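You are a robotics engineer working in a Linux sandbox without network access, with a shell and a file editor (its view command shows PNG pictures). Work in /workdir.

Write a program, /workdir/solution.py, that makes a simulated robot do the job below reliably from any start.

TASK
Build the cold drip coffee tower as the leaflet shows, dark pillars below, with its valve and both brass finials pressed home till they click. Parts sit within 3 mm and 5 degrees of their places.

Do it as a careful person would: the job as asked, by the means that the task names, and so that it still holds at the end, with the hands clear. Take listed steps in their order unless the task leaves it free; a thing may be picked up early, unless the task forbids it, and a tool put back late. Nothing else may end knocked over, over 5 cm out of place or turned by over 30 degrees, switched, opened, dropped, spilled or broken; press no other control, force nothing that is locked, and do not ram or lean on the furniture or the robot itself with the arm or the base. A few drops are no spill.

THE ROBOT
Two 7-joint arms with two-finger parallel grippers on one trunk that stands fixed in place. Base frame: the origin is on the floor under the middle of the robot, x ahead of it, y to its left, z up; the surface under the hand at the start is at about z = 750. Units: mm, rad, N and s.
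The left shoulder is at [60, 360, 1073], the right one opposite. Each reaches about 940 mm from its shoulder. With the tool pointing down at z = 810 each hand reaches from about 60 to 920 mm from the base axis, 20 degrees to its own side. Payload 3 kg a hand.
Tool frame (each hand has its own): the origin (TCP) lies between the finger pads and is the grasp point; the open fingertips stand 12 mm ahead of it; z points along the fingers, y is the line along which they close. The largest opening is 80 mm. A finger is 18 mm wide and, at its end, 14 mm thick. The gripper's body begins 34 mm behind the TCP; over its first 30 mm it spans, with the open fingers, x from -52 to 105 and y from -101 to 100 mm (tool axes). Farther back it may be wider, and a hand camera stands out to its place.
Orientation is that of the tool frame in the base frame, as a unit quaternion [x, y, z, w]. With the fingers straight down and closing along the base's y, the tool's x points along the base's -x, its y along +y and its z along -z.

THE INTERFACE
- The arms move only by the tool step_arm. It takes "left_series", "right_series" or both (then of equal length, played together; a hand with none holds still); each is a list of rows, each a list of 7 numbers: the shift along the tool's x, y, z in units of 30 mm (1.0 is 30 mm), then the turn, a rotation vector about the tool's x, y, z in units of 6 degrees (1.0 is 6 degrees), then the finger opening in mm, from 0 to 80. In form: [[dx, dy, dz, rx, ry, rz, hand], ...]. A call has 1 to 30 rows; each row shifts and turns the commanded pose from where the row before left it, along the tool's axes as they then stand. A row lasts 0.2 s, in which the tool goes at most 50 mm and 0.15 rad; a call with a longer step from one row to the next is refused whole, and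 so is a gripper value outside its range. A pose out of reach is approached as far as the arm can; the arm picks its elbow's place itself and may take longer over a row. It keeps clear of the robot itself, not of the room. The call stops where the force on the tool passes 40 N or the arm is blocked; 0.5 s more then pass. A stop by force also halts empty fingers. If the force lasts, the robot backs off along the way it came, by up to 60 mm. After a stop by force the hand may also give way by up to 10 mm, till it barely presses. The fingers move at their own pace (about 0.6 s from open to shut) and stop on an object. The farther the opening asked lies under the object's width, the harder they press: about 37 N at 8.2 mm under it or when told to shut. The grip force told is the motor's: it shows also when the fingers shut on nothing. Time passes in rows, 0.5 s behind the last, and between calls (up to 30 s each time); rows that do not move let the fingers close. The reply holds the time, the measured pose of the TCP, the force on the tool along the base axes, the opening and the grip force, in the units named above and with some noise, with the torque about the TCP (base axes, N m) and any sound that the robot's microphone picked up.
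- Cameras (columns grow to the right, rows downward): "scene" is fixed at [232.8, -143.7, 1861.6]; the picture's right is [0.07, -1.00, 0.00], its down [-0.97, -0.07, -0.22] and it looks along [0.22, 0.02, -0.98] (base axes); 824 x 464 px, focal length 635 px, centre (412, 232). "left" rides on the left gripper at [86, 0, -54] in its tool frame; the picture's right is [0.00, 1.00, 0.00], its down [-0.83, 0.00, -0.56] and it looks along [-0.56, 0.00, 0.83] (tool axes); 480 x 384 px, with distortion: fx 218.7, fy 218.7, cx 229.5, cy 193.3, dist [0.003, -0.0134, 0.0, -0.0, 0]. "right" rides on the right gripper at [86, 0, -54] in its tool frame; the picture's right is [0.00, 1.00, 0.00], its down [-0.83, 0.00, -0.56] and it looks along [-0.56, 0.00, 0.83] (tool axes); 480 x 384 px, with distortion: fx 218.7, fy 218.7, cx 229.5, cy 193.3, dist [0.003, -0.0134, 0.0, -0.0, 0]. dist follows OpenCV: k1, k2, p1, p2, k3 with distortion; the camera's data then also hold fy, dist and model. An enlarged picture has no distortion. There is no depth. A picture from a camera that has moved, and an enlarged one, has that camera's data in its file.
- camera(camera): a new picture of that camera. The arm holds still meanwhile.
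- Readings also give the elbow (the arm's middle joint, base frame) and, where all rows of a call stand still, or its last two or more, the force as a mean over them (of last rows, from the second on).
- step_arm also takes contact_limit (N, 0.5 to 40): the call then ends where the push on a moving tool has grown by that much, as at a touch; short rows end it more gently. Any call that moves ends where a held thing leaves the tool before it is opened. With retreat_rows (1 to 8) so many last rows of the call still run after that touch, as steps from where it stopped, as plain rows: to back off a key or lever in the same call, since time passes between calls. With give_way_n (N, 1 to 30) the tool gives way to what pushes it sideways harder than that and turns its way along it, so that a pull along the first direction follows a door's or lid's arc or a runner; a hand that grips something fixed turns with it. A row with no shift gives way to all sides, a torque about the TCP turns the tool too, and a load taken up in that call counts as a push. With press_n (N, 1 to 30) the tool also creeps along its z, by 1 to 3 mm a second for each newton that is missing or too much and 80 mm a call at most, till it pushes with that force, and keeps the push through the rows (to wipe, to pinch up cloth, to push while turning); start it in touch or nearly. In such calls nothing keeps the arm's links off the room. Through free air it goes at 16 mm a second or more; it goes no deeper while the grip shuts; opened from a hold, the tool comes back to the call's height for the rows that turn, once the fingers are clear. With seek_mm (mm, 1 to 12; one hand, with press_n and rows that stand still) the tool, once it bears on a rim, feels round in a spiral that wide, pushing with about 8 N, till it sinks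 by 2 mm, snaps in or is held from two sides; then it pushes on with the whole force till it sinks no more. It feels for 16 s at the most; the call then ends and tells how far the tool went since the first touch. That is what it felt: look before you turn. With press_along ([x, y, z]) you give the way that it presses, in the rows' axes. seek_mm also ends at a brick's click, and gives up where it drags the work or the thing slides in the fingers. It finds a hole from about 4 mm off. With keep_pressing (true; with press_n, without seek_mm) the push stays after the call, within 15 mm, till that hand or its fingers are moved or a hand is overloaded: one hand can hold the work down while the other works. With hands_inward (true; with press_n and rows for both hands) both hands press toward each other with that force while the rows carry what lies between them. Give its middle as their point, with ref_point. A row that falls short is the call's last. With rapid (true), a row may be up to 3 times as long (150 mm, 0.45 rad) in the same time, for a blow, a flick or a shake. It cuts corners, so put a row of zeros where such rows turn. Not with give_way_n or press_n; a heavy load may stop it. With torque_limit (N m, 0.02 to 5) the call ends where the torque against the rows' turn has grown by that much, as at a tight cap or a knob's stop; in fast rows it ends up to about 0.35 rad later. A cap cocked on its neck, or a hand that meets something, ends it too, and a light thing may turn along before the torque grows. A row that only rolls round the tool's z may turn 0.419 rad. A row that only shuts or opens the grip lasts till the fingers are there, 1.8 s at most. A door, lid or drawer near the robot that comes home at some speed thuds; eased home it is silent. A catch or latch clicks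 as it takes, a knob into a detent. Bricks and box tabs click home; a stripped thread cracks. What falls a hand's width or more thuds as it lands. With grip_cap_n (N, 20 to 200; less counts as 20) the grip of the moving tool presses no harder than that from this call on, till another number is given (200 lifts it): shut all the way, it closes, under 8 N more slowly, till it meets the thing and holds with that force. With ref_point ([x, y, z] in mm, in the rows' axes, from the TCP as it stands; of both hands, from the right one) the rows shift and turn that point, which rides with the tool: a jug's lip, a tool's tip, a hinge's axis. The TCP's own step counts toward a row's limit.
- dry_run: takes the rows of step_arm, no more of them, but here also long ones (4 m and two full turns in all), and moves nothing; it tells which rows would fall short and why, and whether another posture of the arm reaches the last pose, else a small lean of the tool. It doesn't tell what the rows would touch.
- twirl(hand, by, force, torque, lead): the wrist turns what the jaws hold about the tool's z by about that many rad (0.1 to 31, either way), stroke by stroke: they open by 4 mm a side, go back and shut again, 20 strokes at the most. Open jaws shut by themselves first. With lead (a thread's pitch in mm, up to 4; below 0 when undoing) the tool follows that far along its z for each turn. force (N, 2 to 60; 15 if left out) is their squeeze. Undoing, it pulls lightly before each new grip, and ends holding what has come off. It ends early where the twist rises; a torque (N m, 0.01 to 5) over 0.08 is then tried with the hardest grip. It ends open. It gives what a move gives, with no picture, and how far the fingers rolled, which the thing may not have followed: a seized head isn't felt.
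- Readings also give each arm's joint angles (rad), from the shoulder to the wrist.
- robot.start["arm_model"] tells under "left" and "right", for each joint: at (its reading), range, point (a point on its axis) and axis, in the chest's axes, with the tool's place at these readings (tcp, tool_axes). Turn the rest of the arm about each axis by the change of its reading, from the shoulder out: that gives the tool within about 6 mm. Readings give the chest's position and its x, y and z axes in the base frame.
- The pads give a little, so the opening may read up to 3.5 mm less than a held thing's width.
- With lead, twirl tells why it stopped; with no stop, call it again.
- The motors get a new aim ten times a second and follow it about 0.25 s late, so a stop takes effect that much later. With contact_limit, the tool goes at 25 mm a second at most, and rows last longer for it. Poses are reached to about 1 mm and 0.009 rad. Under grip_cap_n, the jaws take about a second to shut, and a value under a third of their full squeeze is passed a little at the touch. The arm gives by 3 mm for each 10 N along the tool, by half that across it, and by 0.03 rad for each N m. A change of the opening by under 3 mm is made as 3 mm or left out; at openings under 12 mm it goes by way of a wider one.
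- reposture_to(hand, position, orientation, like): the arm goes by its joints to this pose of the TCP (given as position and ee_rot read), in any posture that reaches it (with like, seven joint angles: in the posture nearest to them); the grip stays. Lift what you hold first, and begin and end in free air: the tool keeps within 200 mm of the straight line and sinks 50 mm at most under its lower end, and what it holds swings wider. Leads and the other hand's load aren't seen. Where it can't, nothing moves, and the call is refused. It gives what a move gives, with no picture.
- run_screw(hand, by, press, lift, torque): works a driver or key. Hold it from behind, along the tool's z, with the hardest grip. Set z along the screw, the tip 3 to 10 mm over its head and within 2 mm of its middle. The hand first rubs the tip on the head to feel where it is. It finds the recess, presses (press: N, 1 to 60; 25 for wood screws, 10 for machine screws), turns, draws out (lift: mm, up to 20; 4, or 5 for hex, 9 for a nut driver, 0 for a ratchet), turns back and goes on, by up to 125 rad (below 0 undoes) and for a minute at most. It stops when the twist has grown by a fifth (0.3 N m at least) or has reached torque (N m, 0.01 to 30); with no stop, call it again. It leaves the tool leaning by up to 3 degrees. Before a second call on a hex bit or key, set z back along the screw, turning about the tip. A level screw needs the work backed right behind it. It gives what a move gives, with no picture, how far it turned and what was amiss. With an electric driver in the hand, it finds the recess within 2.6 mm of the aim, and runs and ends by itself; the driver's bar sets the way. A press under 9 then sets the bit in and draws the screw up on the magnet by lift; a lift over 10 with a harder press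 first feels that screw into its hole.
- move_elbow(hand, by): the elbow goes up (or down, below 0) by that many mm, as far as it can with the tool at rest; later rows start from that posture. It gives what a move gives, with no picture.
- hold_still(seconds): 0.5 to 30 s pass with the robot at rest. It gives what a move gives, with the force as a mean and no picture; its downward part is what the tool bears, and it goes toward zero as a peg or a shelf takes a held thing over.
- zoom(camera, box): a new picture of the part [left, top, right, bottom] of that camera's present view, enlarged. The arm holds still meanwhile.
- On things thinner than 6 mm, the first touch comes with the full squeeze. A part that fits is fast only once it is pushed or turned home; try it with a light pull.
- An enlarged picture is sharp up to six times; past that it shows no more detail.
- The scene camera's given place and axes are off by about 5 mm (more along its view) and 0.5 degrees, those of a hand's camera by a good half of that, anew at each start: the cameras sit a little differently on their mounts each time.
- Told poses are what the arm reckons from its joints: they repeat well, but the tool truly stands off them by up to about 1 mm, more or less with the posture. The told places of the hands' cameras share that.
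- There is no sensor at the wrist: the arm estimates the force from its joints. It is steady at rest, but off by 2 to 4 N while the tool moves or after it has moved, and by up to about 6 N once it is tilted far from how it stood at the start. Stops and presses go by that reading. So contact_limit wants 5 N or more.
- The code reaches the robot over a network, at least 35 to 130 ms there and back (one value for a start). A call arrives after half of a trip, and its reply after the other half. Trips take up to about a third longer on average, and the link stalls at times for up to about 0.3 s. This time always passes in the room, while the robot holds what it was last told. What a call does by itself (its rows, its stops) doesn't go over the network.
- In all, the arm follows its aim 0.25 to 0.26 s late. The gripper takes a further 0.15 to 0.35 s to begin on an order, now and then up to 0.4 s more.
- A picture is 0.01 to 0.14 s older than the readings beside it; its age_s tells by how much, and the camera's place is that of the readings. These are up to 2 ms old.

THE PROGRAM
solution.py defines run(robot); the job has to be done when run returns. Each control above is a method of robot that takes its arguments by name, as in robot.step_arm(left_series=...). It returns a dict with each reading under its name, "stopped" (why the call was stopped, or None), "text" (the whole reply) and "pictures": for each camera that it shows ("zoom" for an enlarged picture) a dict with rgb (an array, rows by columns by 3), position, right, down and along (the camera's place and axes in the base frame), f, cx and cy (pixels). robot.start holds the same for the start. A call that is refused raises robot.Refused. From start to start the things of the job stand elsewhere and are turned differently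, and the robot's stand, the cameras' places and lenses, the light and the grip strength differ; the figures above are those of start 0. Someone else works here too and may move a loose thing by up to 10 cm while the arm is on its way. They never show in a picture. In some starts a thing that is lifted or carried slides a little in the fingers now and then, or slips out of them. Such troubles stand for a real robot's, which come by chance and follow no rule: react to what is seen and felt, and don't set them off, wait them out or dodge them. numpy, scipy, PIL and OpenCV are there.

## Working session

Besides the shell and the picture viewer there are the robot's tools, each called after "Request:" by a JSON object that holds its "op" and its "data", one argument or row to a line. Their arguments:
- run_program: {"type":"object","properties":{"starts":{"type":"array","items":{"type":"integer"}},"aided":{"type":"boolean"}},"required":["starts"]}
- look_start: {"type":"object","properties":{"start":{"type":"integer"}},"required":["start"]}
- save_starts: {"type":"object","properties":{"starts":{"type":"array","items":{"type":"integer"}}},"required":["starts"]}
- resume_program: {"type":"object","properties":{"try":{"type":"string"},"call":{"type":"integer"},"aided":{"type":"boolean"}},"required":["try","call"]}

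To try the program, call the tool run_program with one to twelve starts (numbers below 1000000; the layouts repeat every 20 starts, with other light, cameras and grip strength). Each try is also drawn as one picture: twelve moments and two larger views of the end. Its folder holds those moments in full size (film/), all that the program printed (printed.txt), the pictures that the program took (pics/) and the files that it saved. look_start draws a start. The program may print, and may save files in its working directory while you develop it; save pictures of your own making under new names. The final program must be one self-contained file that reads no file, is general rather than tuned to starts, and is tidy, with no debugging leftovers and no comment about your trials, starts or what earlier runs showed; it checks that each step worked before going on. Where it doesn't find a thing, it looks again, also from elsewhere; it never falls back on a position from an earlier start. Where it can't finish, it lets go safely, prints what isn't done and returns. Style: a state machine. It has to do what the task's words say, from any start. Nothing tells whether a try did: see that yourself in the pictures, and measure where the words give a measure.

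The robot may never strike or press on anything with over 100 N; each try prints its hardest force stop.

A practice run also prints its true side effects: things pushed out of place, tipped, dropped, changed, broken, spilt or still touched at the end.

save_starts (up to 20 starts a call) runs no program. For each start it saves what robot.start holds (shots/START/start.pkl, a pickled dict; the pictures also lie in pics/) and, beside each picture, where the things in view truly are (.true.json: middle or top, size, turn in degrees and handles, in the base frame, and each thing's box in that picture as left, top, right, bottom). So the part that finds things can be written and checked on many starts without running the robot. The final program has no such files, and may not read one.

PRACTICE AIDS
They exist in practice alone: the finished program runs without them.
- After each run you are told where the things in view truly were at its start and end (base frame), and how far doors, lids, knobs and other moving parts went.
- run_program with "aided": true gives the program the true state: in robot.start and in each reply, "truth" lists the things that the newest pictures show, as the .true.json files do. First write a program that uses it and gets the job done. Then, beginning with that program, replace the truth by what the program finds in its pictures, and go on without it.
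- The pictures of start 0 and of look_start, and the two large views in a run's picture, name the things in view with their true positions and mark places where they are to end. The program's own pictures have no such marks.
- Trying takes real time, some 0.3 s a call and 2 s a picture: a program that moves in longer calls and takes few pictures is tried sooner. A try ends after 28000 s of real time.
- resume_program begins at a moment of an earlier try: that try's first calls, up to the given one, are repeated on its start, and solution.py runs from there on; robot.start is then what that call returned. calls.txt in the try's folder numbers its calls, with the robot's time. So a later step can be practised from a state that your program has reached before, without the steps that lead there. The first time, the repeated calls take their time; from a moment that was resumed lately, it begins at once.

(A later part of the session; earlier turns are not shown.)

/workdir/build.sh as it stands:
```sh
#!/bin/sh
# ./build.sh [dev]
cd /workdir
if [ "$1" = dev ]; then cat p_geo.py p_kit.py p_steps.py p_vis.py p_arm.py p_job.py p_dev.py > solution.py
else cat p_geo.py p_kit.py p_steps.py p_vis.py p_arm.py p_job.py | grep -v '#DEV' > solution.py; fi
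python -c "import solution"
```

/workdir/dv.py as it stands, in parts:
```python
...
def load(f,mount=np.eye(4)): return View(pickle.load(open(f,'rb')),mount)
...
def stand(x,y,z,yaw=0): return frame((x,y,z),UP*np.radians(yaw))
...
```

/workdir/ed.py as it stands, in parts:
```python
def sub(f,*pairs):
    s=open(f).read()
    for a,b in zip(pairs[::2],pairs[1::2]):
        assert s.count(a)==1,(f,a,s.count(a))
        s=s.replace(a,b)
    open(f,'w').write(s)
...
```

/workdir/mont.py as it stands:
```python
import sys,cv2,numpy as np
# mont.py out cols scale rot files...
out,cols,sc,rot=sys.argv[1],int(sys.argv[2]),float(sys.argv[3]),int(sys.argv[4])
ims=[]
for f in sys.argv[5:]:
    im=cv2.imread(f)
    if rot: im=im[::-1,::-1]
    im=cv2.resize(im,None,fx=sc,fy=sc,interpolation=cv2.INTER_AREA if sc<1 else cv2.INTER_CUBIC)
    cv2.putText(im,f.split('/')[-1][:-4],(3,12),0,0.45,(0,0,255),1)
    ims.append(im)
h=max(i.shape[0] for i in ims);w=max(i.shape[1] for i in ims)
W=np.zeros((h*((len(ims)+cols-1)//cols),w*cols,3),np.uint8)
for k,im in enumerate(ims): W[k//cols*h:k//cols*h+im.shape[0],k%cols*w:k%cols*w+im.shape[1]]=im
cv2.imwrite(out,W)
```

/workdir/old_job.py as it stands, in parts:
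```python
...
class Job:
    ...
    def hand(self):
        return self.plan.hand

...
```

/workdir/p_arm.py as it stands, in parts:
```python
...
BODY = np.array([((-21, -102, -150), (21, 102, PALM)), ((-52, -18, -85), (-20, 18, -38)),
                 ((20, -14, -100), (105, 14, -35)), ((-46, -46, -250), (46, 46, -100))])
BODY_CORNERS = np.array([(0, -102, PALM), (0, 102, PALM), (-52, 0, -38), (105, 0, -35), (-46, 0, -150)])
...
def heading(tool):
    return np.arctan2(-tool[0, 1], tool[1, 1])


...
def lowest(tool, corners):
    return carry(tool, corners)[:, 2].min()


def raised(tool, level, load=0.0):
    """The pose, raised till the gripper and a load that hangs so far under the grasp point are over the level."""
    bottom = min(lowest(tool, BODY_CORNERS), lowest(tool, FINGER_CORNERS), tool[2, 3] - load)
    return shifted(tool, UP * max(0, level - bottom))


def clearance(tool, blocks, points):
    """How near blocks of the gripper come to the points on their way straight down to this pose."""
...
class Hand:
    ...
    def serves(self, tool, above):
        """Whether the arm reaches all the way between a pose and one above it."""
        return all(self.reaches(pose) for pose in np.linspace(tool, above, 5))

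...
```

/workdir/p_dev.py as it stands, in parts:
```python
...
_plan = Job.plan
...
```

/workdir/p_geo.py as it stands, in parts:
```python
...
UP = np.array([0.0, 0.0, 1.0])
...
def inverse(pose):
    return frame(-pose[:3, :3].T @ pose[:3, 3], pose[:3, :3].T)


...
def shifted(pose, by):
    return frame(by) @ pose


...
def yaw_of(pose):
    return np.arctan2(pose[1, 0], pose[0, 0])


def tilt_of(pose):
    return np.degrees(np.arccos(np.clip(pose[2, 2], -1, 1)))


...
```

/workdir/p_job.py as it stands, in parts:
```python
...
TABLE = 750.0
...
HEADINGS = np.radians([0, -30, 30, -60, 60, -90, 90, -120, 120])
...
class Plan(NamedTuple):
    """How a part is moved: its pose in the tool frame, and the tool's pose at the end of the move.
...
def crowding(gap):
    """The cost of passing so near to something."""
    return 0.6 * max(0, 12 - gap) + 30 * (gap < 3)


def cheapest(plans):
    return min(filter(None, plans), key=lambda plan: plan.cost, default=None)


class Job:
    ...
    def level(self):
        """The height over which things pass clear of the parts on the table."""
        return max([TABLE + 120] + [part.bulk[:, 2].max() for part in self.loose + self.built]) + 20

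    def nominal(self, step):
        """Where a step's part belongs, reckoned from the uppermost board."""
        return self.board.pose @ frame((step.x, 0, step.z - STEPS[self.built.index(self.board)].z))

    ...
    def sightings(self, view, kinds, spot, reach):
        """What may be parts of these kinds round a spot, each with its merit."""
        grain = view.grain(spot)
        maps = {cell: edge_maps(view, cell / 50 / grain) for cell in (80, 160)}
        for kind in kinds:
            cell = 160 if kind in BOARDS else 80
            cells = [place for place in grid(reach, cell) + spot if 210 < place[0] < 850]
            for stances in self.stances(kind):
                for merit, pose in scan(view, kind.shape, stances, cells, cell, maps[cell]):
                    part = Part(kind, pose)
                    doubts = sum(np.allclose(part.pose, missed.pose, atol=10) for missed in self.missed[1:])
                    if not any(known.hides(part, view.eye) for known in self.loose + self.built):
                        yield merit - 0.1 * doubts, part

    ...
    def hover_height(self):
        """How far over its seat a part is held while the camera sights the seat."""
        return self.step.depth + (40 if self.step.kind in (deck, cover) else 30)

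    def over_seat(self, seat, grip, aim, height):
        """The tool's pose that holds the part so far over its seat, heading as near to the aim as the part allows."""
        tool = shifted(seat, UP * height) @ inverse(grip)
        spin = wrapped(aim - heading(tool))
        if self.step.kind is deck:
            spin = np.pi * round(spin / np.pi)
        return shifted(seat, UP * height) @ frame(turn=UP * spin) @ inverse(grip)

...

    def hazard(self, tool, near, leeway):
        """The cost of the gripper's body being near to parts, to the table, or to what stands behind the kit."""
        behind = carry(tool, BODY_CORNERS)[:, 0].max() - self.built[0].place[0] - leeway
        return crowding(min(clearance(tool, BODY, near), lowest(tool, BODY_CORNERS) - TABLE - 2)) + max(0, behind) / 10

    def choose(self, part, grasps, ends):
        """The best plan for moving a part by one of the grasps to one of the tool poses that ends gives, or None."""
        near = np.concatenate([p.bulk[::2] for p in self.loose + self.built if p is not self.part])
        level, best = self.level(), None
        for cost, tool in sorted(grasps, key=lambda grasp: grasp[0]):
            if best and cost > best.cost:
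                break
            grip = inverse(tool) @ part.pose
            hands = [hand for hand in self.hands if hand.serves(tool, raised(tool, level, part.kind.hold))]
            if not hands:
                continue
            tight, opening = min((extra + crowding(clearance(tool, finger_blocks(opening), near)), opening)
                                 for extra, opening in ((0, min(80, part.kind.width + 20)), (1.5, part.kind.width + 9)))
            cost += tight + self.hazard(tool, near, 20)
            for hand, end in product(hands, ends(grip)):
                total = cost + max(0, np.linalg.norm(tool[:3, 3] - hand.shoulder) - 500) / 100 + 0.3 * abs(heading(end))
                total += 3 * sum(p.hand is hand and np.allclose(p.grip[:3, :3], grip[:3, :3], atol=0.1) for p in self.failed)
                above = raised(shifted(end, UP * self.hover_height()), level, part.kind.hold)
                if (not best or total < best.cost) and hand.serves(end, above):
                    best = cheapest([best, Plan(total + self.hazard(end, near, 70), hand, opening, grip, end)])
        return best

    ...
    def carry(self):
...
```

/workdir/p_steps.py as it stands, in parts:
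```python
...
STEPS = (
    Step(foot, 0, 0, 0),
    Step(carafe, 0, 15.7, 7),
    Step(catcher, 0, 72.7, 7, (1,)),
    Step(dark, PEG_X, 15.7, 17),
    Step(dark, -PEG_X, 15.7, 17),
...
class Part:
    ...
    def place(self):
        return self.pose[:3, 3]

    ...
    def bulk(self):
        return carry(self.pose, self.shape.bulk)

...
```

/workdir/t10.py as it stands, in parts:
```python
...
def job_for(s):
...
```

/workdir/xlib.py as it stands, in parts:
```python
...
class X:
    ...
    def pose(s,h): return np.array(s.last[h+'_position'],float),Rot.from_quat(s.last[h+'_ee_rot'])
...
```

```bash
cd /workdir; sed -n 340,660p p_job.py; cat p_dev.py; cat t10.py; cat sm.py
```

```text
        pose, fit = match(view, board.shape, [board.pose], 6, STANDING, others)
        if fit < GOOD_FIT:
            hand.move(shifted(hand.aim, UP * 80), pace=20)
            view = hand.look(board.bulk, 110)
            pose, fit = match(view, board.shape, board.shape.turned(board.pose, yaws(*range(-45, 46, 5))), 110, STANDING)
        log('board', fit, pose[:3, 3] - board.place, np.degrees(yaw_of(pose) - yaw_of(board.pose))); show(view, board.shape, pose, others)  #DEV
        if fit < GOOD_FIT:
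            return None
        moved, distance = pose @ inverse(board.pose), np.linalg.norm(pose[:3, 3] - board.place)
        for part in self.built:
            part.pose = moved @ part.pose
        return distance

    def sight_seat(self):
        """The seat of the held part, from the parts that guide it."""
        step, seat, spots = self.step, self.nominal(self.step), []
        for guide in (self.built[index] for index in step.guides):
            bulk, others = guide.bulk, self.others(guide)
            view = self.hand.look(bulk[bulk[:, 2] > seat[2, 3] - 20], 6)
            pose, fit = settle([view], guide.shape, guide.pose, GUIDED, others, reaches=(1.5, 1.0, 0.6, 0.6))
            log('guide', fit, pose[:3, 3] - guide.place, pose[:3, 3] - self.nominal(STEPS[self.built.index(guide)])[:3, 3]); show(view, guide.shape, pose, others)  #DEV
            if fit > GOOD_FIT:
                guide.pose = pose
            spots.append(carry(guide.pose, UP * (seat[2, 3] + step.depth - guide.place[2])))
        if spots:
            seat[:2, 3] = np.mean(spots, 0)[:2]
        if step.kind is deck:
            way = spots[0] - spots[1]
            seat = frame(seat[:3, 3], UP * np.arctan2(way[1], way[0]))
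        return seat

    def off_seat(self):
        """Where the held part is, reckoned from its seat."""
        return (self.hand.pose @ self.grip)[:3, 3] - self.seat[:3, 3]

    # States

    def survey(self):
        wanted = [step.kind for step in STEPS[len(self.built):]] if self.built else [foot]
        for part in self.loose:
            wanted.remove(part.kind)
        sightings = []
        for count, together in enumerate(self.stations()):
            for hand, tool, spot, reach in together:
                if hand.reaches(tool):
                    self.use(hand)
                    hand.travel(tool, self.level())
                    sightings += self.sightings(hand.panorama(), set(wanted), spot, reach)
            found = self.sort_out(sightings, wanted, SURE if count < 2 else LIKELY)
            if len(found) == len(wanted):
                break
        self.built += [part for part in found if part.kind is foot]
        self.loose += [part for part in found if part.kind is not foot]
        self.lead = None
        if not self.built or self.calibrated and all(part.kind is not self.step.kind for part in self.loose):
            print(f"The {self.step.kind.name} is not to be found.")
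            return State.GIVE_UP
        return State.PLAN if self.calibrated else State.CALIBRATE

    def calibrate(self):
        base = self.built[0]
        for hand in self.hands:
            self.use(hand)
            views, seen, hand.mount = [], [], np.eye(4)
            for yaw, lean, away in CALIBRATION_VIEWS:
                turn = frame(turn=attitude(hand.sign * np.radians(yaw), np.radians(lean)))
                camera = turn @ hand.camera
                tool = shifted(turn, base.place + UP * 15 - away * camera[:3, 2] - camera[:3, 3])
                if hand.reaches(tool):
                    hand.travel(tool, 0 if views else TABLE + 240)
                    views.append(hand.look(base.bulk, 15))
                    pose, fit = match_deep(views[-1], FOOT, FOOT.turned(base.pose, yaws(-2, 0, 2)), LEVEL)
                    log('  view', fit, pose[:3, 3] - base.place)  #DEV
                    if fit < GOOD_FIT:
                        return self.lose(self.built.pop(), "the foot is not where it was")
                    seen.append(pose)
            if len(views) < 2:
                print("The foot is out of reach.")
                return State.GIVE_UP
            base.pose, hand.mount, fit = calibrate(views, FOOT, seen, TABLE)
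            log(hand.side, len(views), fit, base.place, hand.mount[:3, 3], np.degrees(turn_of(hand.mount)))  #DEV
            if fit < GOOD_FIT:
                return self.setback("the pictures of the foot don't agree", State.CALIBRATE)
        self.calibrated, self.setbacks = True, 0
        return State.PLAN

    def plan(self):
        if len(self.built) == len(STEPS):
            return State.FINISH
        parts = [part for part in self.loose if part.kind is self.step.kind]
        if not parts:
            return State.SURVEY
        for self.part in sorted(parts, key=lambda part: 0.3 * part.place[1] - part.place[0] - 2 * part.place[2]):
            self.chosen = self.plan_for(self.part)
            if self.chosen:
                return State.INSPECT
        print(f"The {self.step.kind.name} is out of reach.")
        return State.GIVE_UP

    def inspect(self):
        """Looks down on the part and on what stands close to the gripper's way, and plans again."""
        self.use(self.chosen.hand)
        hand, part = self.hand, self.part
        tool, hand.opening = part.pose @ inverse(self.chosen.grip), self.chosen.opening
        hand.travel(raised(shifted(tool, UP * 70), self.level()), self.level())
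        for other in self.loose:
            if other is not part and clearance(tool, [*BODY, *finger_blocks(hand.opening)], other.bulk) < 20:
                self.sight_loose(other)
        if not self.sight_loose(part):
            return self.miss()
        self.chosen = self.plan_for(part)
        self.chosen and log('==', self.part.kind.name, self.chosen.hand.side, np.degrees(heading(self.part.pose @ inverse(self.chosen.grip))), 180 - tilt_of(self.chosen.grip), np.degrees(heading(self.chosen.end)), *([] if self.chosen.cost < 9 and not part.lies else ['cost', self.chosen.cost, self.chosen.end[:3, 3]]))  #DEV
        return State.APPROACH if self.chosen else State.PLAN

    def approach(self):
        self.use(self.chosen.hand)
        hand, part, ungrip = self.hand, self.part, inverse(self.chosen.grip)
        hand.opening = self.chosen.opening
        hand.descend(shifted(part.pose @ ungrip, UP * 70), self.level())
        far = self.sight_loose(part)
        if not far:
            return self.miss()
        hand.move(shifted(part.pose @ ungrip, UP * 25), pace=8, contact_limit=10)
        views, others = [far, hand.look(part.bulk, 8)], self.others(part)[:-1]
        hand.settle_aim()
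        resting, fit = settle(views, part.shape, part.pose, STANDING, others)
        anyhow, better = settle(views, part.shape, part.pose, ANYHOW, others, reaches=(4, 2.5, 1.5, 1.0, 0.6, 0.6))
        log('both', fit, resting[:3, 3] - part.place, better, anyhow[:3, 3] - part.place, tilt_of(anyhow))  #DEV
        if max(fit, better) < GOOD_FIT:
            return self.miss()
        part.pose = anyhow if better > fit + 0.05 else resting
        return State.GRASP

    def grasp(self):
        hand, part = self.hand, self.part
        tool = part.pose @ inverse(self.chosen.grip)
        if hand.go(tool, pace=4, contact_limit=8):
            log('touch', hand.pose[:3, 3] - tool[:3, 3])  #DEV
            if hand.pose[2, 3] > tool[2, 3] + 4:
                return self.setback(f"the fingers don't get down to the {part.kind.name}", State.RECOVER)
            hand.move(shifted(hand.aim, UP * 1.5))
        view = hand.look(part.bulk, 6)
        pose, fit = settle([view], part.shape, part.pose, STANDING, self.others(part))
        log('low', fit, pose[:3, 3] - part.place, 'err', (inverse(hand.pose) @ pose @ inverse(self.chosen.grip))[:3, 3]); show(view, part.shape, pose)  #DEV
        if fit < GOOD_FIT - 0.1:
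            return self.lose(part, f"the {part.kind.name} is not between the fingers")
        part.pose = pose
        hand.grip(part.kind.width - 10)
        self.grip, self.home, self.carries = inverse(hand.pose) @ part.pose, part.pose, 0
        self.grip[1, 3] = self.chosen.grip[1, 3]
        log('width', hand.width, part.kind.width, hand.force)  #DEV
        if not self.holding():
            hand.grip(self.chosen.opening)
            return self.lose(part, f"the fingers missed the {part.kind.name}")
        self.loose.remove(part)
        return State.CARRY

    def carry(self):
        hand = self.hand
        self.carries += 1
        if self.carries > MOST_CARRIES:
            self.failed.append(self.chosen)
            return State.SET_DOWN
        hand.move(shifted(hand.aim, UP * 25), pace=8)
        if not self.holding():
            return State.RECOVER
        if self.chosen.rest is not None:
            self.home = self.chosen.rest
            return State.SET_DOWN
        hover = self.over_seat(self.nominal(self.step), self.grip, heading(self.chosen.end), self.hover_height())
        hand.travel(hover, self.level(), self.part.kind.hold)
        return State.SIGHT

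    def sight(self):
        if not self.holding():
            return State.RECOVER
        if not self.sight_held():
            return self.setback(f"the {self.part.kind.name} is not clearly seen in the fingers", State.CARRY)
        moved = self.sight_tower()
        if moved is None or moved > 8:
            return self.setback("the tower is not where it was", State.CARRY)
        self.seat = self.sight_seat()
        return State.INSERT

    def insert(self):
        """Lowers the part; where it lands on the rim of its seat, tries a little to each side in turn."""
        hand, step = self.hand, self.step
        seated, bias = self.over_seat(self.seat, self.grip, heading(hand.aim), 0), np.zeros(3)
        hand.clicked = False
        for height, pace in ((9, 8), (5, 3), (2.5, 3)):
            hand.move(shifted(seated, UP * (step.depth + height) + bias), pace=pace)
            bias += 0.7 * (UP * (step.depth + height) - self.off_seat())
        for aside in (np.zeros(3), *circle(1.3, 0, 9)[0][::2], *circle(2.5, 0, 9)[0][1::2]):
            if aside.any():
                hand.move(shifted(hand.aim, UP * 4), shifted(seated, UP * (step.depth + 2.5) + bias + aside), pace=3)
            stopped = hand.go(shifted(seated, UP * (step.depth - 5) + bias + aside), pace=1.2, contact_limit=7)
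            log(' rim', aside[:2], self.off_seat(), hand.force, 'STOP' if stopped else '')  #DEV
            if not self.holding():
                return State.RECOVER
            if self.off_seat()[2] < step.depth - 3:
                self.seat = shifted(self.seat, aside)
                break
        else:
            return self.setback(f"the {step.kind.name} does not enter its seat", State.CARRY)
        for height, pace in ((min(3, step.depth - 5), 2.5), (-3, 1.0)):
            stopped = stopped or hand.go(shifted(seated, UP * height + bias + aside), pace=pace, contact_limit=7)
            log(' at', height, self.off_seat(), hand.force, 'STOP' if stopped else '')  #DEV
        if not self.holding():
            return State.RECOVER
        return State.PRESS if step.clicks or self.off_seat()[2] > 2.5 else State.RELEASE

    def press(self):
        hand, step = self.hand, self.step
        for force in (16, 22, 30) if step.clicks else (10,):
            hand.press(force)
            log(' pressed', force, self.off_seat(), hand.force, hand.clicked)  #DEV
            if step.clicks and hand.clicked:
                break
        if self.off_seat()[2] > (7 if step.clicks else 4) and not hand.clicked:
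            return self.setback(f"the {step.kind.name} does not go home", State.CARRY)
        hand.go(shifted(hand.aim, -self.off_seat() * [1, 1, 0]), pace=1)
        log(' centred', self.off_seat(), hand.force)  #DEV
        return State.RELEASE

    def release(self):
        hand = self.hand
        self.grip, self.part.pose = None, self.seat
        hand.grip(self.part.kind.width + 12)
        hand.go(shifted(hand.aim, UP * 20), pace=6)
        hand.settle_aim()
        hand.move(shifted(hand.aim, UP * 25), pace=15)
        return State.TAMP if self.step.clicks and not hand.clicked else State.CHECK

    def tamp(self):
        """Pushes a part that hasn't clicked yet with the tips of the shut fingers."""
        hand, part = self.hand, self.part
        touch = frame((*part.place[:2], part.bulk[:, 2].max() + FINGERTIP), attitude(heading(hand.aim)))
        hand.move(shifted(touch, UP * 25), pace=8)
        hand.grip(0)
        hand.go(touch, pace=2, contact_limit=7)
        hand.press(30)
        if not hand.clicked:
            hand.go(shifted(hand.aim, -UP * 45 * GIVE), pace=1)
            hand.aim = hand.pose
        log(' tamped', hand.pose[:3, 3] - touch[:3, 3], hand.force, hand.clicked)  #DEV
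        hand.go(shifted(touch, UP * 30), pace=6)
        hand.grip(50)
        if not hand.clicked:
            print(f"The {part.kind.name} was pressed hard, but no click was heard.")
        return State.CHECK

    def check(self):
        hand, part, seen = self.hand, self.part, None
        for rise, turn in ((0, 0), (30, 0), (0, 0.5)):
            if rise or turn:
                hand.move(shifted(hand.aim, UP * rise) @ frame(turn=UP * turn), pace=15)
            view, others = hand.look(part.bulk, 8), self.others(part)
            pose, fit = settle([view], part.shape, self.seat, SEATED, others)
            off = pose[:3, 3] - self.seat[:3, 3]
            log('check', fit, off, tilt_of(pose)); show(view, part.shape, pose, others)  #DEV
            if fit > GOOD_FIT and np.abs(off).max() < 2.5 and tilt_of(pose) < 4:
                part.pose = frame((*pose[:2, 3], self.seat[2, 3]), UP * yaw_of(pose))
                break
            seen = pose if fit > GOOD_FIT else seen
        else:
            if not (self.step.clicks and hand.clicked):
                if seen is None:
                    return self.lose(part, f"the {part.kind.name} is not in its seat")
                part.pose = seen
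                self.loose.append(part)
                return self.setback(f"the {part.kind.name} sits askew", State.PLAN)
        self.built.append(part)
        self.part, self.setbacks, self.failed, self.missed = None, 0, [], []
        return State.PLAN

    def recover(self):
        hand = self.hand
        if self.grip is None:
            hand.go(shifted(hand.aim, UP * 30), pace=8, contact_limit=10)
            self.failed += [self.chosen] if self.part else []
            return State.PLAN if self.calibrated else State.SURVEY
        hand.grip(hand.opening)
        if self.holding():
            return State.CARRY
        self.part.pose = hand.pose @ self.grip
        return self.lose(self.part, f"the {self.part.kind.name} slipped out of the fingers")

    def set_down(self):
        """Sets the held part down on the table, so that it can be taken in another way."""
        hand, part = self.hand, self.part
        tool = self.home @ inverse(self.grip)
        hand.descend(shifted(tool, UP * 20), self.level(), part.kind.hold)
        hand.go(shifted(tool, -UP * 4), pace=1.5, contact_limit=6)
        if not self.holding():
            return State.RECOVER
        log('set down', (hand.pose - tool)[:3, 3], hand.force)  #DEV
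        part.pose, self.grip = self.home, None
        self.loose.append(part)
        hand.grip(self.chosen.opening)
        hand.move(shifted(hand.aim, UP * 45), pace=8)
        self.setbacks += 1
        return State.PLAN if self.setbacks <= MOST_SETBACKS else State.GIVE_UP

    def give_up(self):
        if self.holding():
            self.set_down()
        return State.FINISH

    def finish(self):
        left = [step.kind.name for step in STEPS[len(self.built):]]
        print("Not done: " + ", ".join(left) + "." if left else "The tower is built.")
        for hand in self.hands:
            self.park(hand)
        return State.DONE


def run(robot):
    Job(robot).run()


# DEV
np.set_printoptions(precision=2, suppress=True, linewidth=200)
_n = [0, 0]
import pickle, os
_f = open('log.txt' if os.getcwd() != '/workdir' else os.devnull, 'w')
def log(*a):
    print('[%d]' % _n[1], *[('%.2f' % x if isinstance(x, float) else x) for x in a], flush=True, file=_f)
def show(view, shape, pose, others=()):
    im = view.rgb.astype('u1')[..., ::-1].copy()
    p, t, _, w, _ = shape.outline(pose, view.eye, max(.8, 5 * view.grain(pose[:3, 3])), others)
    for (u, v), k in zip(view.project(p), w):
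        if -9 < u < 3000 and -9 < v < 3000: cv2.circle(im, (int(u * 16), int(v * 16)), 12, (0, 255, 0) if k > .9 else (255, 0, 255), -1, cv2.LINE_AA, 4)
    cv2.putText(im, str(_n[1]), (3, 14), 0, .5, (0, 0, 255), 1)
    cv2.imwrite('o%03d.jpg' % _n[1], im)
class Counter:
    def __init__(s, r): s.r = r; s.start = r.start; s.Refused = r.Refused
    def __getattr__(s, k):
        def f(**a):
            _n[1] += 1
            r = getattr(s.r, k)(**a)
            for l in r['text'].split('\n'):
                if any(w in l.lower() for w in ('sound', 'click', 'heard', 'thud', 'press', 'seek', 'short', 'left the', 'slip', 'slid')) or (r['stopped'] and l.startswith('stopped') and 'as much as' not in l): log('   TEXT', l[:300], [r.get(k[:-6] + 'position') for k in a if k.endswith('_series')])
            return r
        return f
KINDS_ = {k.name: k for k in [s.kind for s in STEPS]}
_plan = Job.plan
def _dump(self):
    pickle.dump(dict(start={k: v for k, v in self.hands[0].robot.start.items() if k != 'truth'}, hands=[(h.aim, h.opening, h.mount) for h in self.hands], loose=[(p.kind.name, p.pose) for p in self.loose], built=[(p.kind.name, p.pose) for p in self.built]), open('st%03d.pkl' % _n[1], 'wb'))
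    return _plan(self)
Job.plan = _dump
_pan = Hand.panorama
def _panorama(self):
    v = _pan(self); cv2.imwrite('pan%03d.jpg' % _n[1], v.rgb[::-1, ::-1, ::-1].astype('u1')); return v
Hand.panorama = _panorama
def resumed(robot):
    c = Counter(robot)
    path = open('/workdir/resume.txt').read().strip()
    d = pickle.load(open(path, 'rb')); _n[1] = int(path[-7:-4])
    c.start = d['start']; job = Job(c)
    for h, v in zip(job.hands, d['hands']):
        h.aim, h.opening, h.mount = v; h.pose = h.aim
    job.loose, job.built = ([Part(KINDS_[n], p) for n, p in d[k]] for k in ('loose', 'built'))
    job.calibrated = True
    def once():
        del job.survey
        return State.PLAN
    job.survey = once
    return job
def run(robot):
    if 'arm_model' in robot.start and robot.start['t'] == 0:
        return Job(Counter(robot)).run()
    resumed(robot).run()
if os.path.exists('/workdir/hook.py'):
    exec(open('/workdir/hook.py').read())
# offline planner check on all layouts
import json,pickle,sys,numpy as np
from multiprocessing import Pool
import solution as S
from solution import *
K={'foot':foot,'deck':deck,'dark pillar':dark,'pale pillar':pale,'spreader':spreader,'carafe':carafe,'catcher':catcher,'cylinder':cylinder,'filter':sieve,'water tank':tank,'cover':cover,'finial':finial}
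class R: pass
def job_for(s):
    r=R(); r.start=pickle.load(open(f'shots/{s}/start.pkl','rb')); r.Refused=Exception
    j=Job(r)
    import glob
    T={}
    for f in glob.glob(f'shots/{s}/pics/000_*.true.json'):
        for t in json.load(open(f))['things']: T[(t['name'],tuple(np.round(t['centre'])))]=t
    for t in T.values():
        ks=[k for n,k in K.items() if n in t['name']]
        if not ks: continue
        k=ks[0]; p=Part(k,frame((*t['centre'][:2],750+k.rest),UP*np.radians(t['yaw'])))
        (j.built if k is foot else j.loose).append(p)
        if k is spreader: j.loose.append(Part(valve,p.pose@frame((-62,1,0))))
    return j
def one(s):
    j=job_for(s); out=f'{s:2d} n={len(j.loose)} '
    while len(j.built)<len(STEPS):
        st=j.step
        if not any(p.kind is st.kind for p in j.loose): out+=f'[no {st.kind.name}] '; j.built.append(Part(st.kind,j.nominal(st))); continue
        r=S._plan(j)
        if r is not State.INSPECT: out+=f'!!{st.kind.name} '; j.part=[p for p in j.loose if p.kind is st.kind][0]
        else:
            c=j.chosen; tool=j.part.pose@inverse(c.grip); lean=180-tilt_of(c.grip)
            near=np.concatenate([p.bulk for p in j.loose+j.built if p is not j.part]); g=clearance(tool,[*BODY,*finger_blocks(c.opening)],near)
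            cross=-c.hand.sign*tool[1,3]
            if lean>1 or g<6 or cross>100 or c.cost>9 or abs(heading(c.end))>.7: out+=f'{st.kind.name.split()[-1][:4]}:{c.hand.side[0]}'+(f' l{lean:.0f}' if lean>1 else '')+(f' g{g:.0f}' if g<6 else '')+(f' x{cross:.0f}' if cross>100 else '')+(f" c{c.cost:.0f}" if c.cost>9 else "")+(f" e{np.degrees(heading(c.end)):.0f}" if abs(heading(c.end))>.7 else "")+", "
        seat=j.nominal(st); j.loose.remove(j.part); j.part.pose=seat; j.built.append(j.part)
    return out
if __name__=='__main__':
    for o in Pool(4).imap(one,range(20)): print(o)
# summary of logs: python sm.py runs/020_*
import sys,re,numpy as np
for r in sys.argv[1:]:
    L=open(r+'/log.txt').read().split('\n'); name=''; fits={}; out=[]
    for l in L:
        w=l.split()
        if len(w)<2: continue
        n=[float(x) for x in re.findall(r'-?\d+\.\d*',l)]
        if w[1]=='==':
            name=w[-5] if w[-5]!='pillar' else w[2]
            if abs(n[1])>1: out.append(f'{w[0]} {name} {w[-4]} lean {n[1]:.0f} yaw {n[0]:.0f}/{n[2]:.0f}')
        elif w[1] in ('hover','both','low','held','board','guide','check'):
            fits.setdefault(w[1],[]).append((n[0],name))
            if w[1]=='held' and (max(map(abs,n[1:4]))>1.5 or max(map(abs,n[4:7]))>2): out.append(name+' '+l)
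            if w[1]=='check' and (max(map(abs,n[1:4]))>1.6 or n[4]>1.5): out.append(name+' '+l)
        elif w[1]=='rim' and (n[0] or n[1]): out.append(name+' '+l)
        elif w[1] in('SETBACK','touch') and 'was stopped' not in l or (w[1]=='TEXT' and 'snap' not in l): out.append(name+' '+l[:130])
    print(r,'snaps',sum('heard: snap' in l for l in L),'| worst:',' '.join(f'{k} {min(v)[0]:.2f}({min(v)[1]})' for k,v in fits.items()))
    for o in out[:int(__import__('os').environ.get('N',14))]: print('    ',re.sub(r' +',' ',o))
```

```bash
cd /workdir; ./build.sh dev; time python t10.py
```

```text
 0 n=16 
 1 n=16 catc:l x289, filt:r l15, fini:l l15, fini:l l20 c11, cove:r l10, 
 2 n=16 deck:l e-88, deck:l e-88, fini:l c10, 
 3 n=16 catc:l x232, filt:r l15, fini:l l20 c10, fini:l l25 c11 e-120, valv:r x189, cove:r l15, 
 4 n=16 catc:r l10, filt:r l15, fini:l l20 c10, fini:l l25 c12 e-120, valv:r x169, cove:r l10, 
 5 n=16 
 6 n=16 
 7 n=16 
 8 n=16 catc:l x236, filt:r l15, spre:r x202, fini:l l20 c9, fini:l l20 c13, valv:l l10, cove:r l15, 
 9 n=16 
10 n=16 
11 n=16 spre:r x302, fini:l l15, fini:l l10, valv:l l15, cove:r l15, 
12 n=16 pill:r x142, fini:l l10, valv:l l10, 
13 n=16 fini:l l10, fini:l l10, 
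14 n=16 
15 n=16 filt:l x226, spre:r x259, fini:l l25 c12 e-120, fini:l l15, valv:l l20, cove:r l15, 
16 n=16 fini:l l10, fini:l l10, valv:l l10, 
17 n=16 filt:l x239, spre:r x252, fini:l l20 c9, fini:l l15 c10, valv:l l15, cove:r l20 c10, 
18 n=16 
19 n=16 catc:r l10, filt:r l15, fini:l l15, fini:l l20 c10, cove:r l10, 
real	0m10.370s
user	0m12.851s
sys	0m0.403s
```

```bash
cd /workdir; cat > t11.py <<'E'
from t10 import *
np.set_printoptions(precision=1,suppress=True)
for s in (3,4,15,8,2):
    j=job_for(s)
    print(s,'foot',j.built[0].place,np.degrees(yaw_of(j.built[0].pose)))
    while len(j.built)<len(STEPS):
        st=j.step
        r=S._plan(j)
        if st.kind is finial:
            c=j.chosen; tool=j.part.pose@inverse(c.grip)
            print('  finial',j.part.place,c.hand.side,'head',np.degrees(heading(tool)).round(),'lean',round(180-tilt_of(c.grip)),'cost',round(c.cost,1),'end',c.end[:3,3])
            near=np.concatenate([p.bulk[::2] for p in j.loose+j.built if p is not j.part])
            for aim in HEADINGS:
                end=j.over_seat(j.nominal(st),c.grip,aim,0); above=raised(shifted(end,UP*j.hover_height()),j.level(),21)
                print('      ',round(np.degrees(aim)),c.hand.serves(end,above),round(j.hazard(end,near,70),1),round(clearance(end,BODY,near),1))
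        seat=j.nominal(st); j.loose.remove(j.part); j.part.pose=seat; j.built.append(j.part)
E
python t11.py
```

```text
3 foot [500. -45. 750.] -89.99999999999999
  finial [306. 291. 754.] left head -30.0 lean 20 cost 9.9 end [ 500.  -107.   973.9]
       0 True 2.5 42.8
       -30 True 1.2 42.8
       30 True 1.2 42.8
       -60 True 2.4 42.8
       60 False 2.4 42.5
       -90 True 3.2 42.8
       90 False 3.2 42.5
       -120 True 1.3 42.8
       120 False 1.3 41.3
  finial [305. 353. 754.] left head -0.0 lean 25 cost 11.4 end [500.   17.  974.2]
       0 True 3.5 35.5
       -30 True 2.1 31.1
       30 True 2.1 42.7
       -60 True 2.6 36.6
       60 True 2.6 42.7
       -90 True 3.2 37.4
       90 False 3.2 42.7
       -120 True 1.1 36.4
       120 False 1.1 42.7
4 foot [500. -95. 750.] -89.99999999999999
  finial [303. 271. 754.] left head -45.0 lean 20 cost 10.5 end [ 500.  -157.   973.9]
       0 True 2.5 42.8
       -30 True 1.2 42.8
       30 True 1.2 42.8
       -60 True 2.4 42.8
       60 False 2.4 42.5
       -90 True 3.2 42.8
       90 False 3.2 42.5
       -120 True 1.3 42.8
       120 False 1.3 41.3
  finial [304. 333. 754.] left head 0.0 lean 25 cost 11.7 end [500.  -33.  974.2]
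       0 True 3.5 35.5
       -30 True 2.1 31.1
       30 True 2.1 42.7
       -60 True 2.6 36.6
       60 False 2.6 42.7
       -90 True 3.2 37.4
       90 False 3.2 42.7
       -120 True 1.1 36.4
       120 False 1.1 42.7
15 foot [500.  55. 750.] -89.99999999999999
  finial [296. 423. 754.] left head 45.0 lean 25 cost 12.0 end [500.   -7.  974.2]
       0 True 3.5 42.7
       -30 True 2.1 42.7
       30 True 2.1 42.4
       -60 True 2.6 42.7
       60 False 2.6 37.4
       -90 True 3.2 42.7
       90 False 3.2 37.3
       -120 True 1.1 42.7
       120 False 1.1 36.3
  finial [294. 485. 754.] left head 30.0 lean 15 cost 8.8 end [500.  117.  973.4]
       0 True 1.3 35.5
       -30 True 0.2 37.4
       30 True 0.2 42.8
       -60 True 2.3 42.8
       60 True 2.3 42.8
       -90 True 3.2 42.8
       90 False 3.2 42.8
       -120 True 1.4 42.8
       120 False 1.4 42.8
8 foot [506.  -2. 750.] -112.0
  finial [313. 366. 754.] left head 30.0 lean 20 cost 9.0 end [482.8 -59.5 973.9]
       0 True 0.1 39.3
       -30 True 0.0 42.8
       30 True 0.0 42.7
       -60 True 0.1 42.8
       60 False 0.1 42.8
       -90 True 0.9 42.8
       90 False 0.9 41.3
       -120 True 0.0 42.8
       120 False 0.0 42.8
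  finial [313. 428. 754.] left head 0.0 lean 20 cost 12.6 end [529.2  55.5 973.9]
       0 True 4.8 42.8
       -30 True 3.5 29.8
       30 True 3.5 42.8
       -60 True 4.7 42.8
       60 True 4.7 42.8
       -90 True 5.5 41.5
       90 False 5.5 42.8
       -120 True 3.6 41.7
       120 False 3.6 42.8
2 foot [649. -49. 750.] 2.0
  finial [449. 390. 754.] left head -30.0 lean 0 cost 9.8 end [711.  -46.8 971.5]
       0 True 4.4 41.5
       -30 True 4.3 41.5
       30 True 4.3 41.5
       -60 True 8.0 41.5
       60 True 8.0 41.5
       -90 True 9.4 41.5
       90 False 9.4 41.5
       -120 True 8.0 41.5
       120 False 8.0 41.5
  finial [448. 452. 754.] left head -0.0 lean 0 cost 5.4 end [587.  -51.2 971.5]
       0 True 0.0 41.5
       -30 True 0.0 41.5
       30 True 0.0 41.5
       -60 True 0.0 41.5
       60 True 0.0 41.5
       -90 True 0.0 34.0
       90 False 0.0 34.0
       -120 True 0.0 41.5
       120 False 0.0 41.5
```

```bash
cd /workdir; cat > t12.py <<'E'
import json,glob,numpy as np
K=('foot','deck','pillar','spreader','carafe','catcher','cylinder','filter','water tank','cover','finial')
for s in range(20):
    T={}
    for f in glob.glob(f'shots/{s}/pics/000_*.true.json'):
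        for t in json.load(open(f))['things']: T[(t['name'],tuple(np.round(t['centre'])))]=t
    foot=[t for t in T.values() if 'foot' in t['name']]
    c=np.array(foot[0]['centre']) if foot else np.zeros(3)
    print(s,c,[(t['name'][:22],(np.array(t['centre'])-[c[0],c[1],0]).round().astype(int).tolist(),t.get('size')) for t in T.values() if not any(k in t['name'] for k in K) and 'tray' not in t['name']])
E
python t12.py | cut -c1-420 | head -8
```

```text
0 [611. -44. 766.] []
1 [ 511. -105.  766.] []
2 [649. -49. 766.] []
3 [500. -45. 766.] []
4 [500. -95. 766.] []
5 [663.   0. 766.] []
6 [602. -66. 766.] []
7 [600.  55. 766.] []
```

```bash
cd /workdir; python - <<'E'
import json,glob
for f in glob.glob('shots/3/pics/000_scene.true.json'):
    d=json.load(open(f)); print(d.keys()); print([ (t['name'],t['centre']) for t in d['things']])
E
ls runs | tail -15; ls runs/023_start39 | head -30; python mont.py v/m.png 3 0.6 0 shots/3/pics/000_scene.png shots/2/pics/000_scene.png shots/15/pics/000_scene.png shots/19/pics/000_scene.png shots/12/pics/000_scene.png shots/8/pics/000_scene.png
```

```text
dict_keys(['time_s', 'things'])
[('drip tower foot', [500.0, -45.0, 766.0]), ('tower deck', [456.0, 304.0, 766.0]), ('tower deck', [372.0, 303.0, 766.0]), ('long dark pillar', [461.0, 188.0, 812.0]), ('long dark pillar', [462.0, 124.0, 812.0]), ('short pale pillar', [395.0, 188.0, 802.0]), ('short pale pillar', [396.0, 124.0, 802.0]), ('white drip spreader', [322.0, 127.0, 762.0]), ('glass carafe', [440.0, -236.0, 786.0]), ('black drip catcher', [336.0, -232.0, 762.0]), ('glass brew cylinder', [436.0, -336.0, 782.0]), ('steel coffee filter', [332.0, -332.0, 778.0]), ('glass water tank', [433.0, -440.0, 785.0]), ('wooden tank cover', [329.0, -436.0, 765.0]), ('brass finial', [305.0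, 353.0, 767.0]), ('brass finial', [306.0, 291.0, 767.0])]
022_start55
022_start57
023_start25
023_start27
023_start30
023_start33
023_start34
023_start36
023_start38
023_start39
023_start44
023_start48
023_start52
024_start34
025_start0
calls.txt
film
film.png
log.txt
o080.jpg
o084.jpg
o088.jpg
o089.jpg
o099.jpg
o101.jpg
o105.jpg
o109.jpg
o110.jpg
o111.jpg
o121.jpg
o124.jpg
o128.jpg
o132.jpg
o133.jpg
o143.jpg
o145.jpg
o149.jpg
o153.jpg
o154.jpg
o164.jpg
o166.jpg
o170.jpg
o174.jpg
o175.jpg
o176.jpg
```

View /workdir/v/m.png

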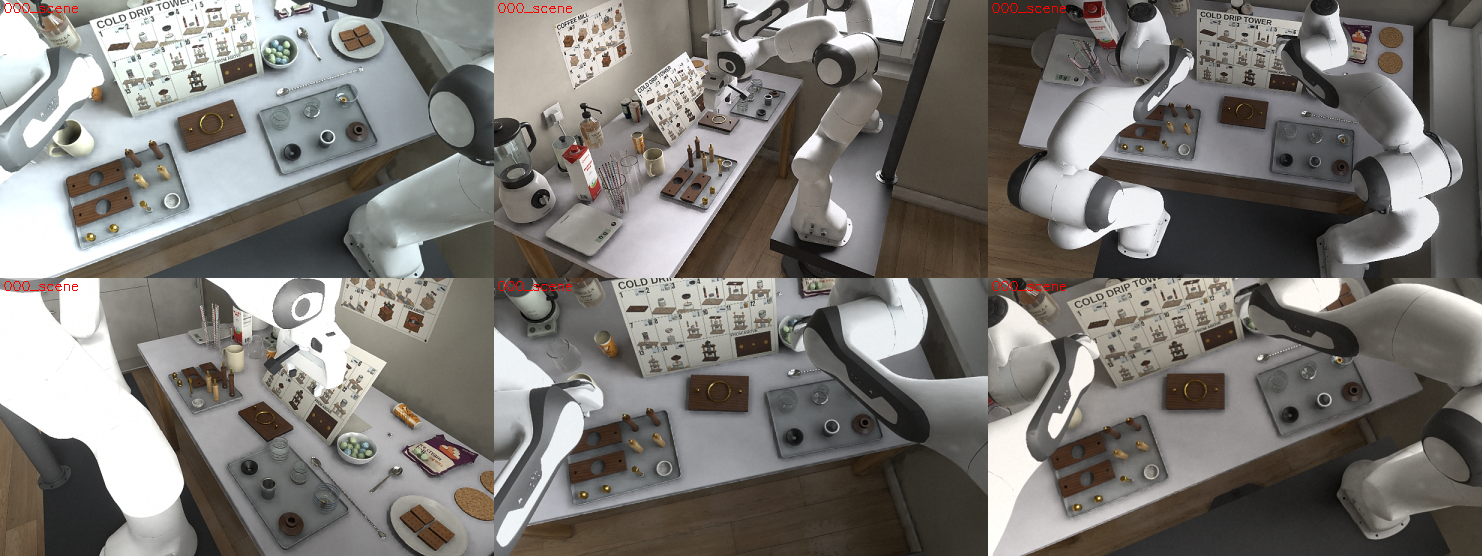

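```bash
cd /workdir; python - <<'E'
from ed import *
sub('p_job.py','''    def hazard(self, tool, near, leeway):
        """The cost of the gripper's body being near to parts, to the table, or to what stands behind the kit."""
        behind = carry(tool, BODY_CORNERS)[:, 0].max() - self.built[0].place[0] - leeway
        return crowding(min(clearance(tool, BODY, near), lowest(tool, BODY_CORNERS) - TABLE - 2)) + max(0, behind) / 10
''','''    def trespass(self, tool):
        """The cost of the gripper's body reaching back beyond the trays, where other things stand."""
        return max(0, carry(tool, BODY_CORNERS)[:, 0].max() - self.built[0].place[0] - 20) / 10
''',
'''            cost += tight + self.hazard(tool, near, 20)''','''            cost += tight + hazard(tool, near) + self.trespass(tool)''',
'''Plan(total + self.hazard(end, near, 70), hand''','''Plan(total + hazard(end, near), hand''',
'''def cheapest(plans):''','''def hazard(tool, points):
    """The cost of the gripper's body being near to the points or to the table."""
    return crowding(min(clearance(tool, BODY, points), lowest(tool, BODY_CORNERS) - TABLE - 2))


def cheapest(plans):''',
'''sum(np.allclose(part.pose, missed.pose, atol=10) for missed in self.missed[1:])''','''sum(np.linalg.norm(part.place - missed.place) < 12 for missed in self.missed[1:])''')
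E
./build.sh dev; python t10.py; cat ed.py; ls hook.py
```

```text
 0 n=16 
 1 n=16 catc:l x289, filt:r l15, fini:l l15, fini:l l20, cove:r l10, 
 2 n=16 deck:l e-88, deck:l e-88, 
 3 n=16 catc:r l10, filt:r l15, fini:l l20, fini:l l25 c10, valv:r x189, cove:r l15, 
 4 n=16 catc:r l10, filt:r l15, fini:l l20 c9, fini:l l25 c10, valv:r x169, cove:r l10, 
 5 n=16 
 6 n=16 
 7 n=16 
 8 n=16 catc:r l10, filt:r l15, spre:r x202, fini:l l20, fini:l l20, valv:l l10, cove:r l15, 
 9 n=16 
10 n=16 
11 n=16 spre:r x302, fini:l l15, fini:l l10, valv:l l15, cove:r l15, 
12 n=16 pill:r x142, fini:l l10, valv:l l10, 
13 n=16 fini:l l10, fini:l l10, 
14 n=16 
15 n=16 filt:l x226, spre:r x259, fini:l l25 c10, fini:l l15, valv:l l20, cove:r l15, 
16 n=16 fini:l l10, fini:l l10, valv:l l10, 
17 n=16 filt:l x239, spre:r x252, fini:l l20, fini:l l15, valv:l l15, cove:r l20, 
18 n=16 
19 n=16 catc:r l10, filt:r l15, fini:l l15, fini:l l20, cove:r l10, 
def sub(f,*pairs):
    s=open(f).read()
    for a,b in zip(pairs[::2],pairs[1::2]):
        assert s.count(a)==1,(f,a,s.count(a))
        s=s.replace(a,b)
    open(f,'w').write(s)
def cut(f,a,b,new):
    s=open(f).read(); i=s.index(a); j=s.index(b,i) if b else len(s)
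    open(f,'w').write(s[:i]+new+s[j:])ls: cannot access 'hook.py': No such file or directory
```

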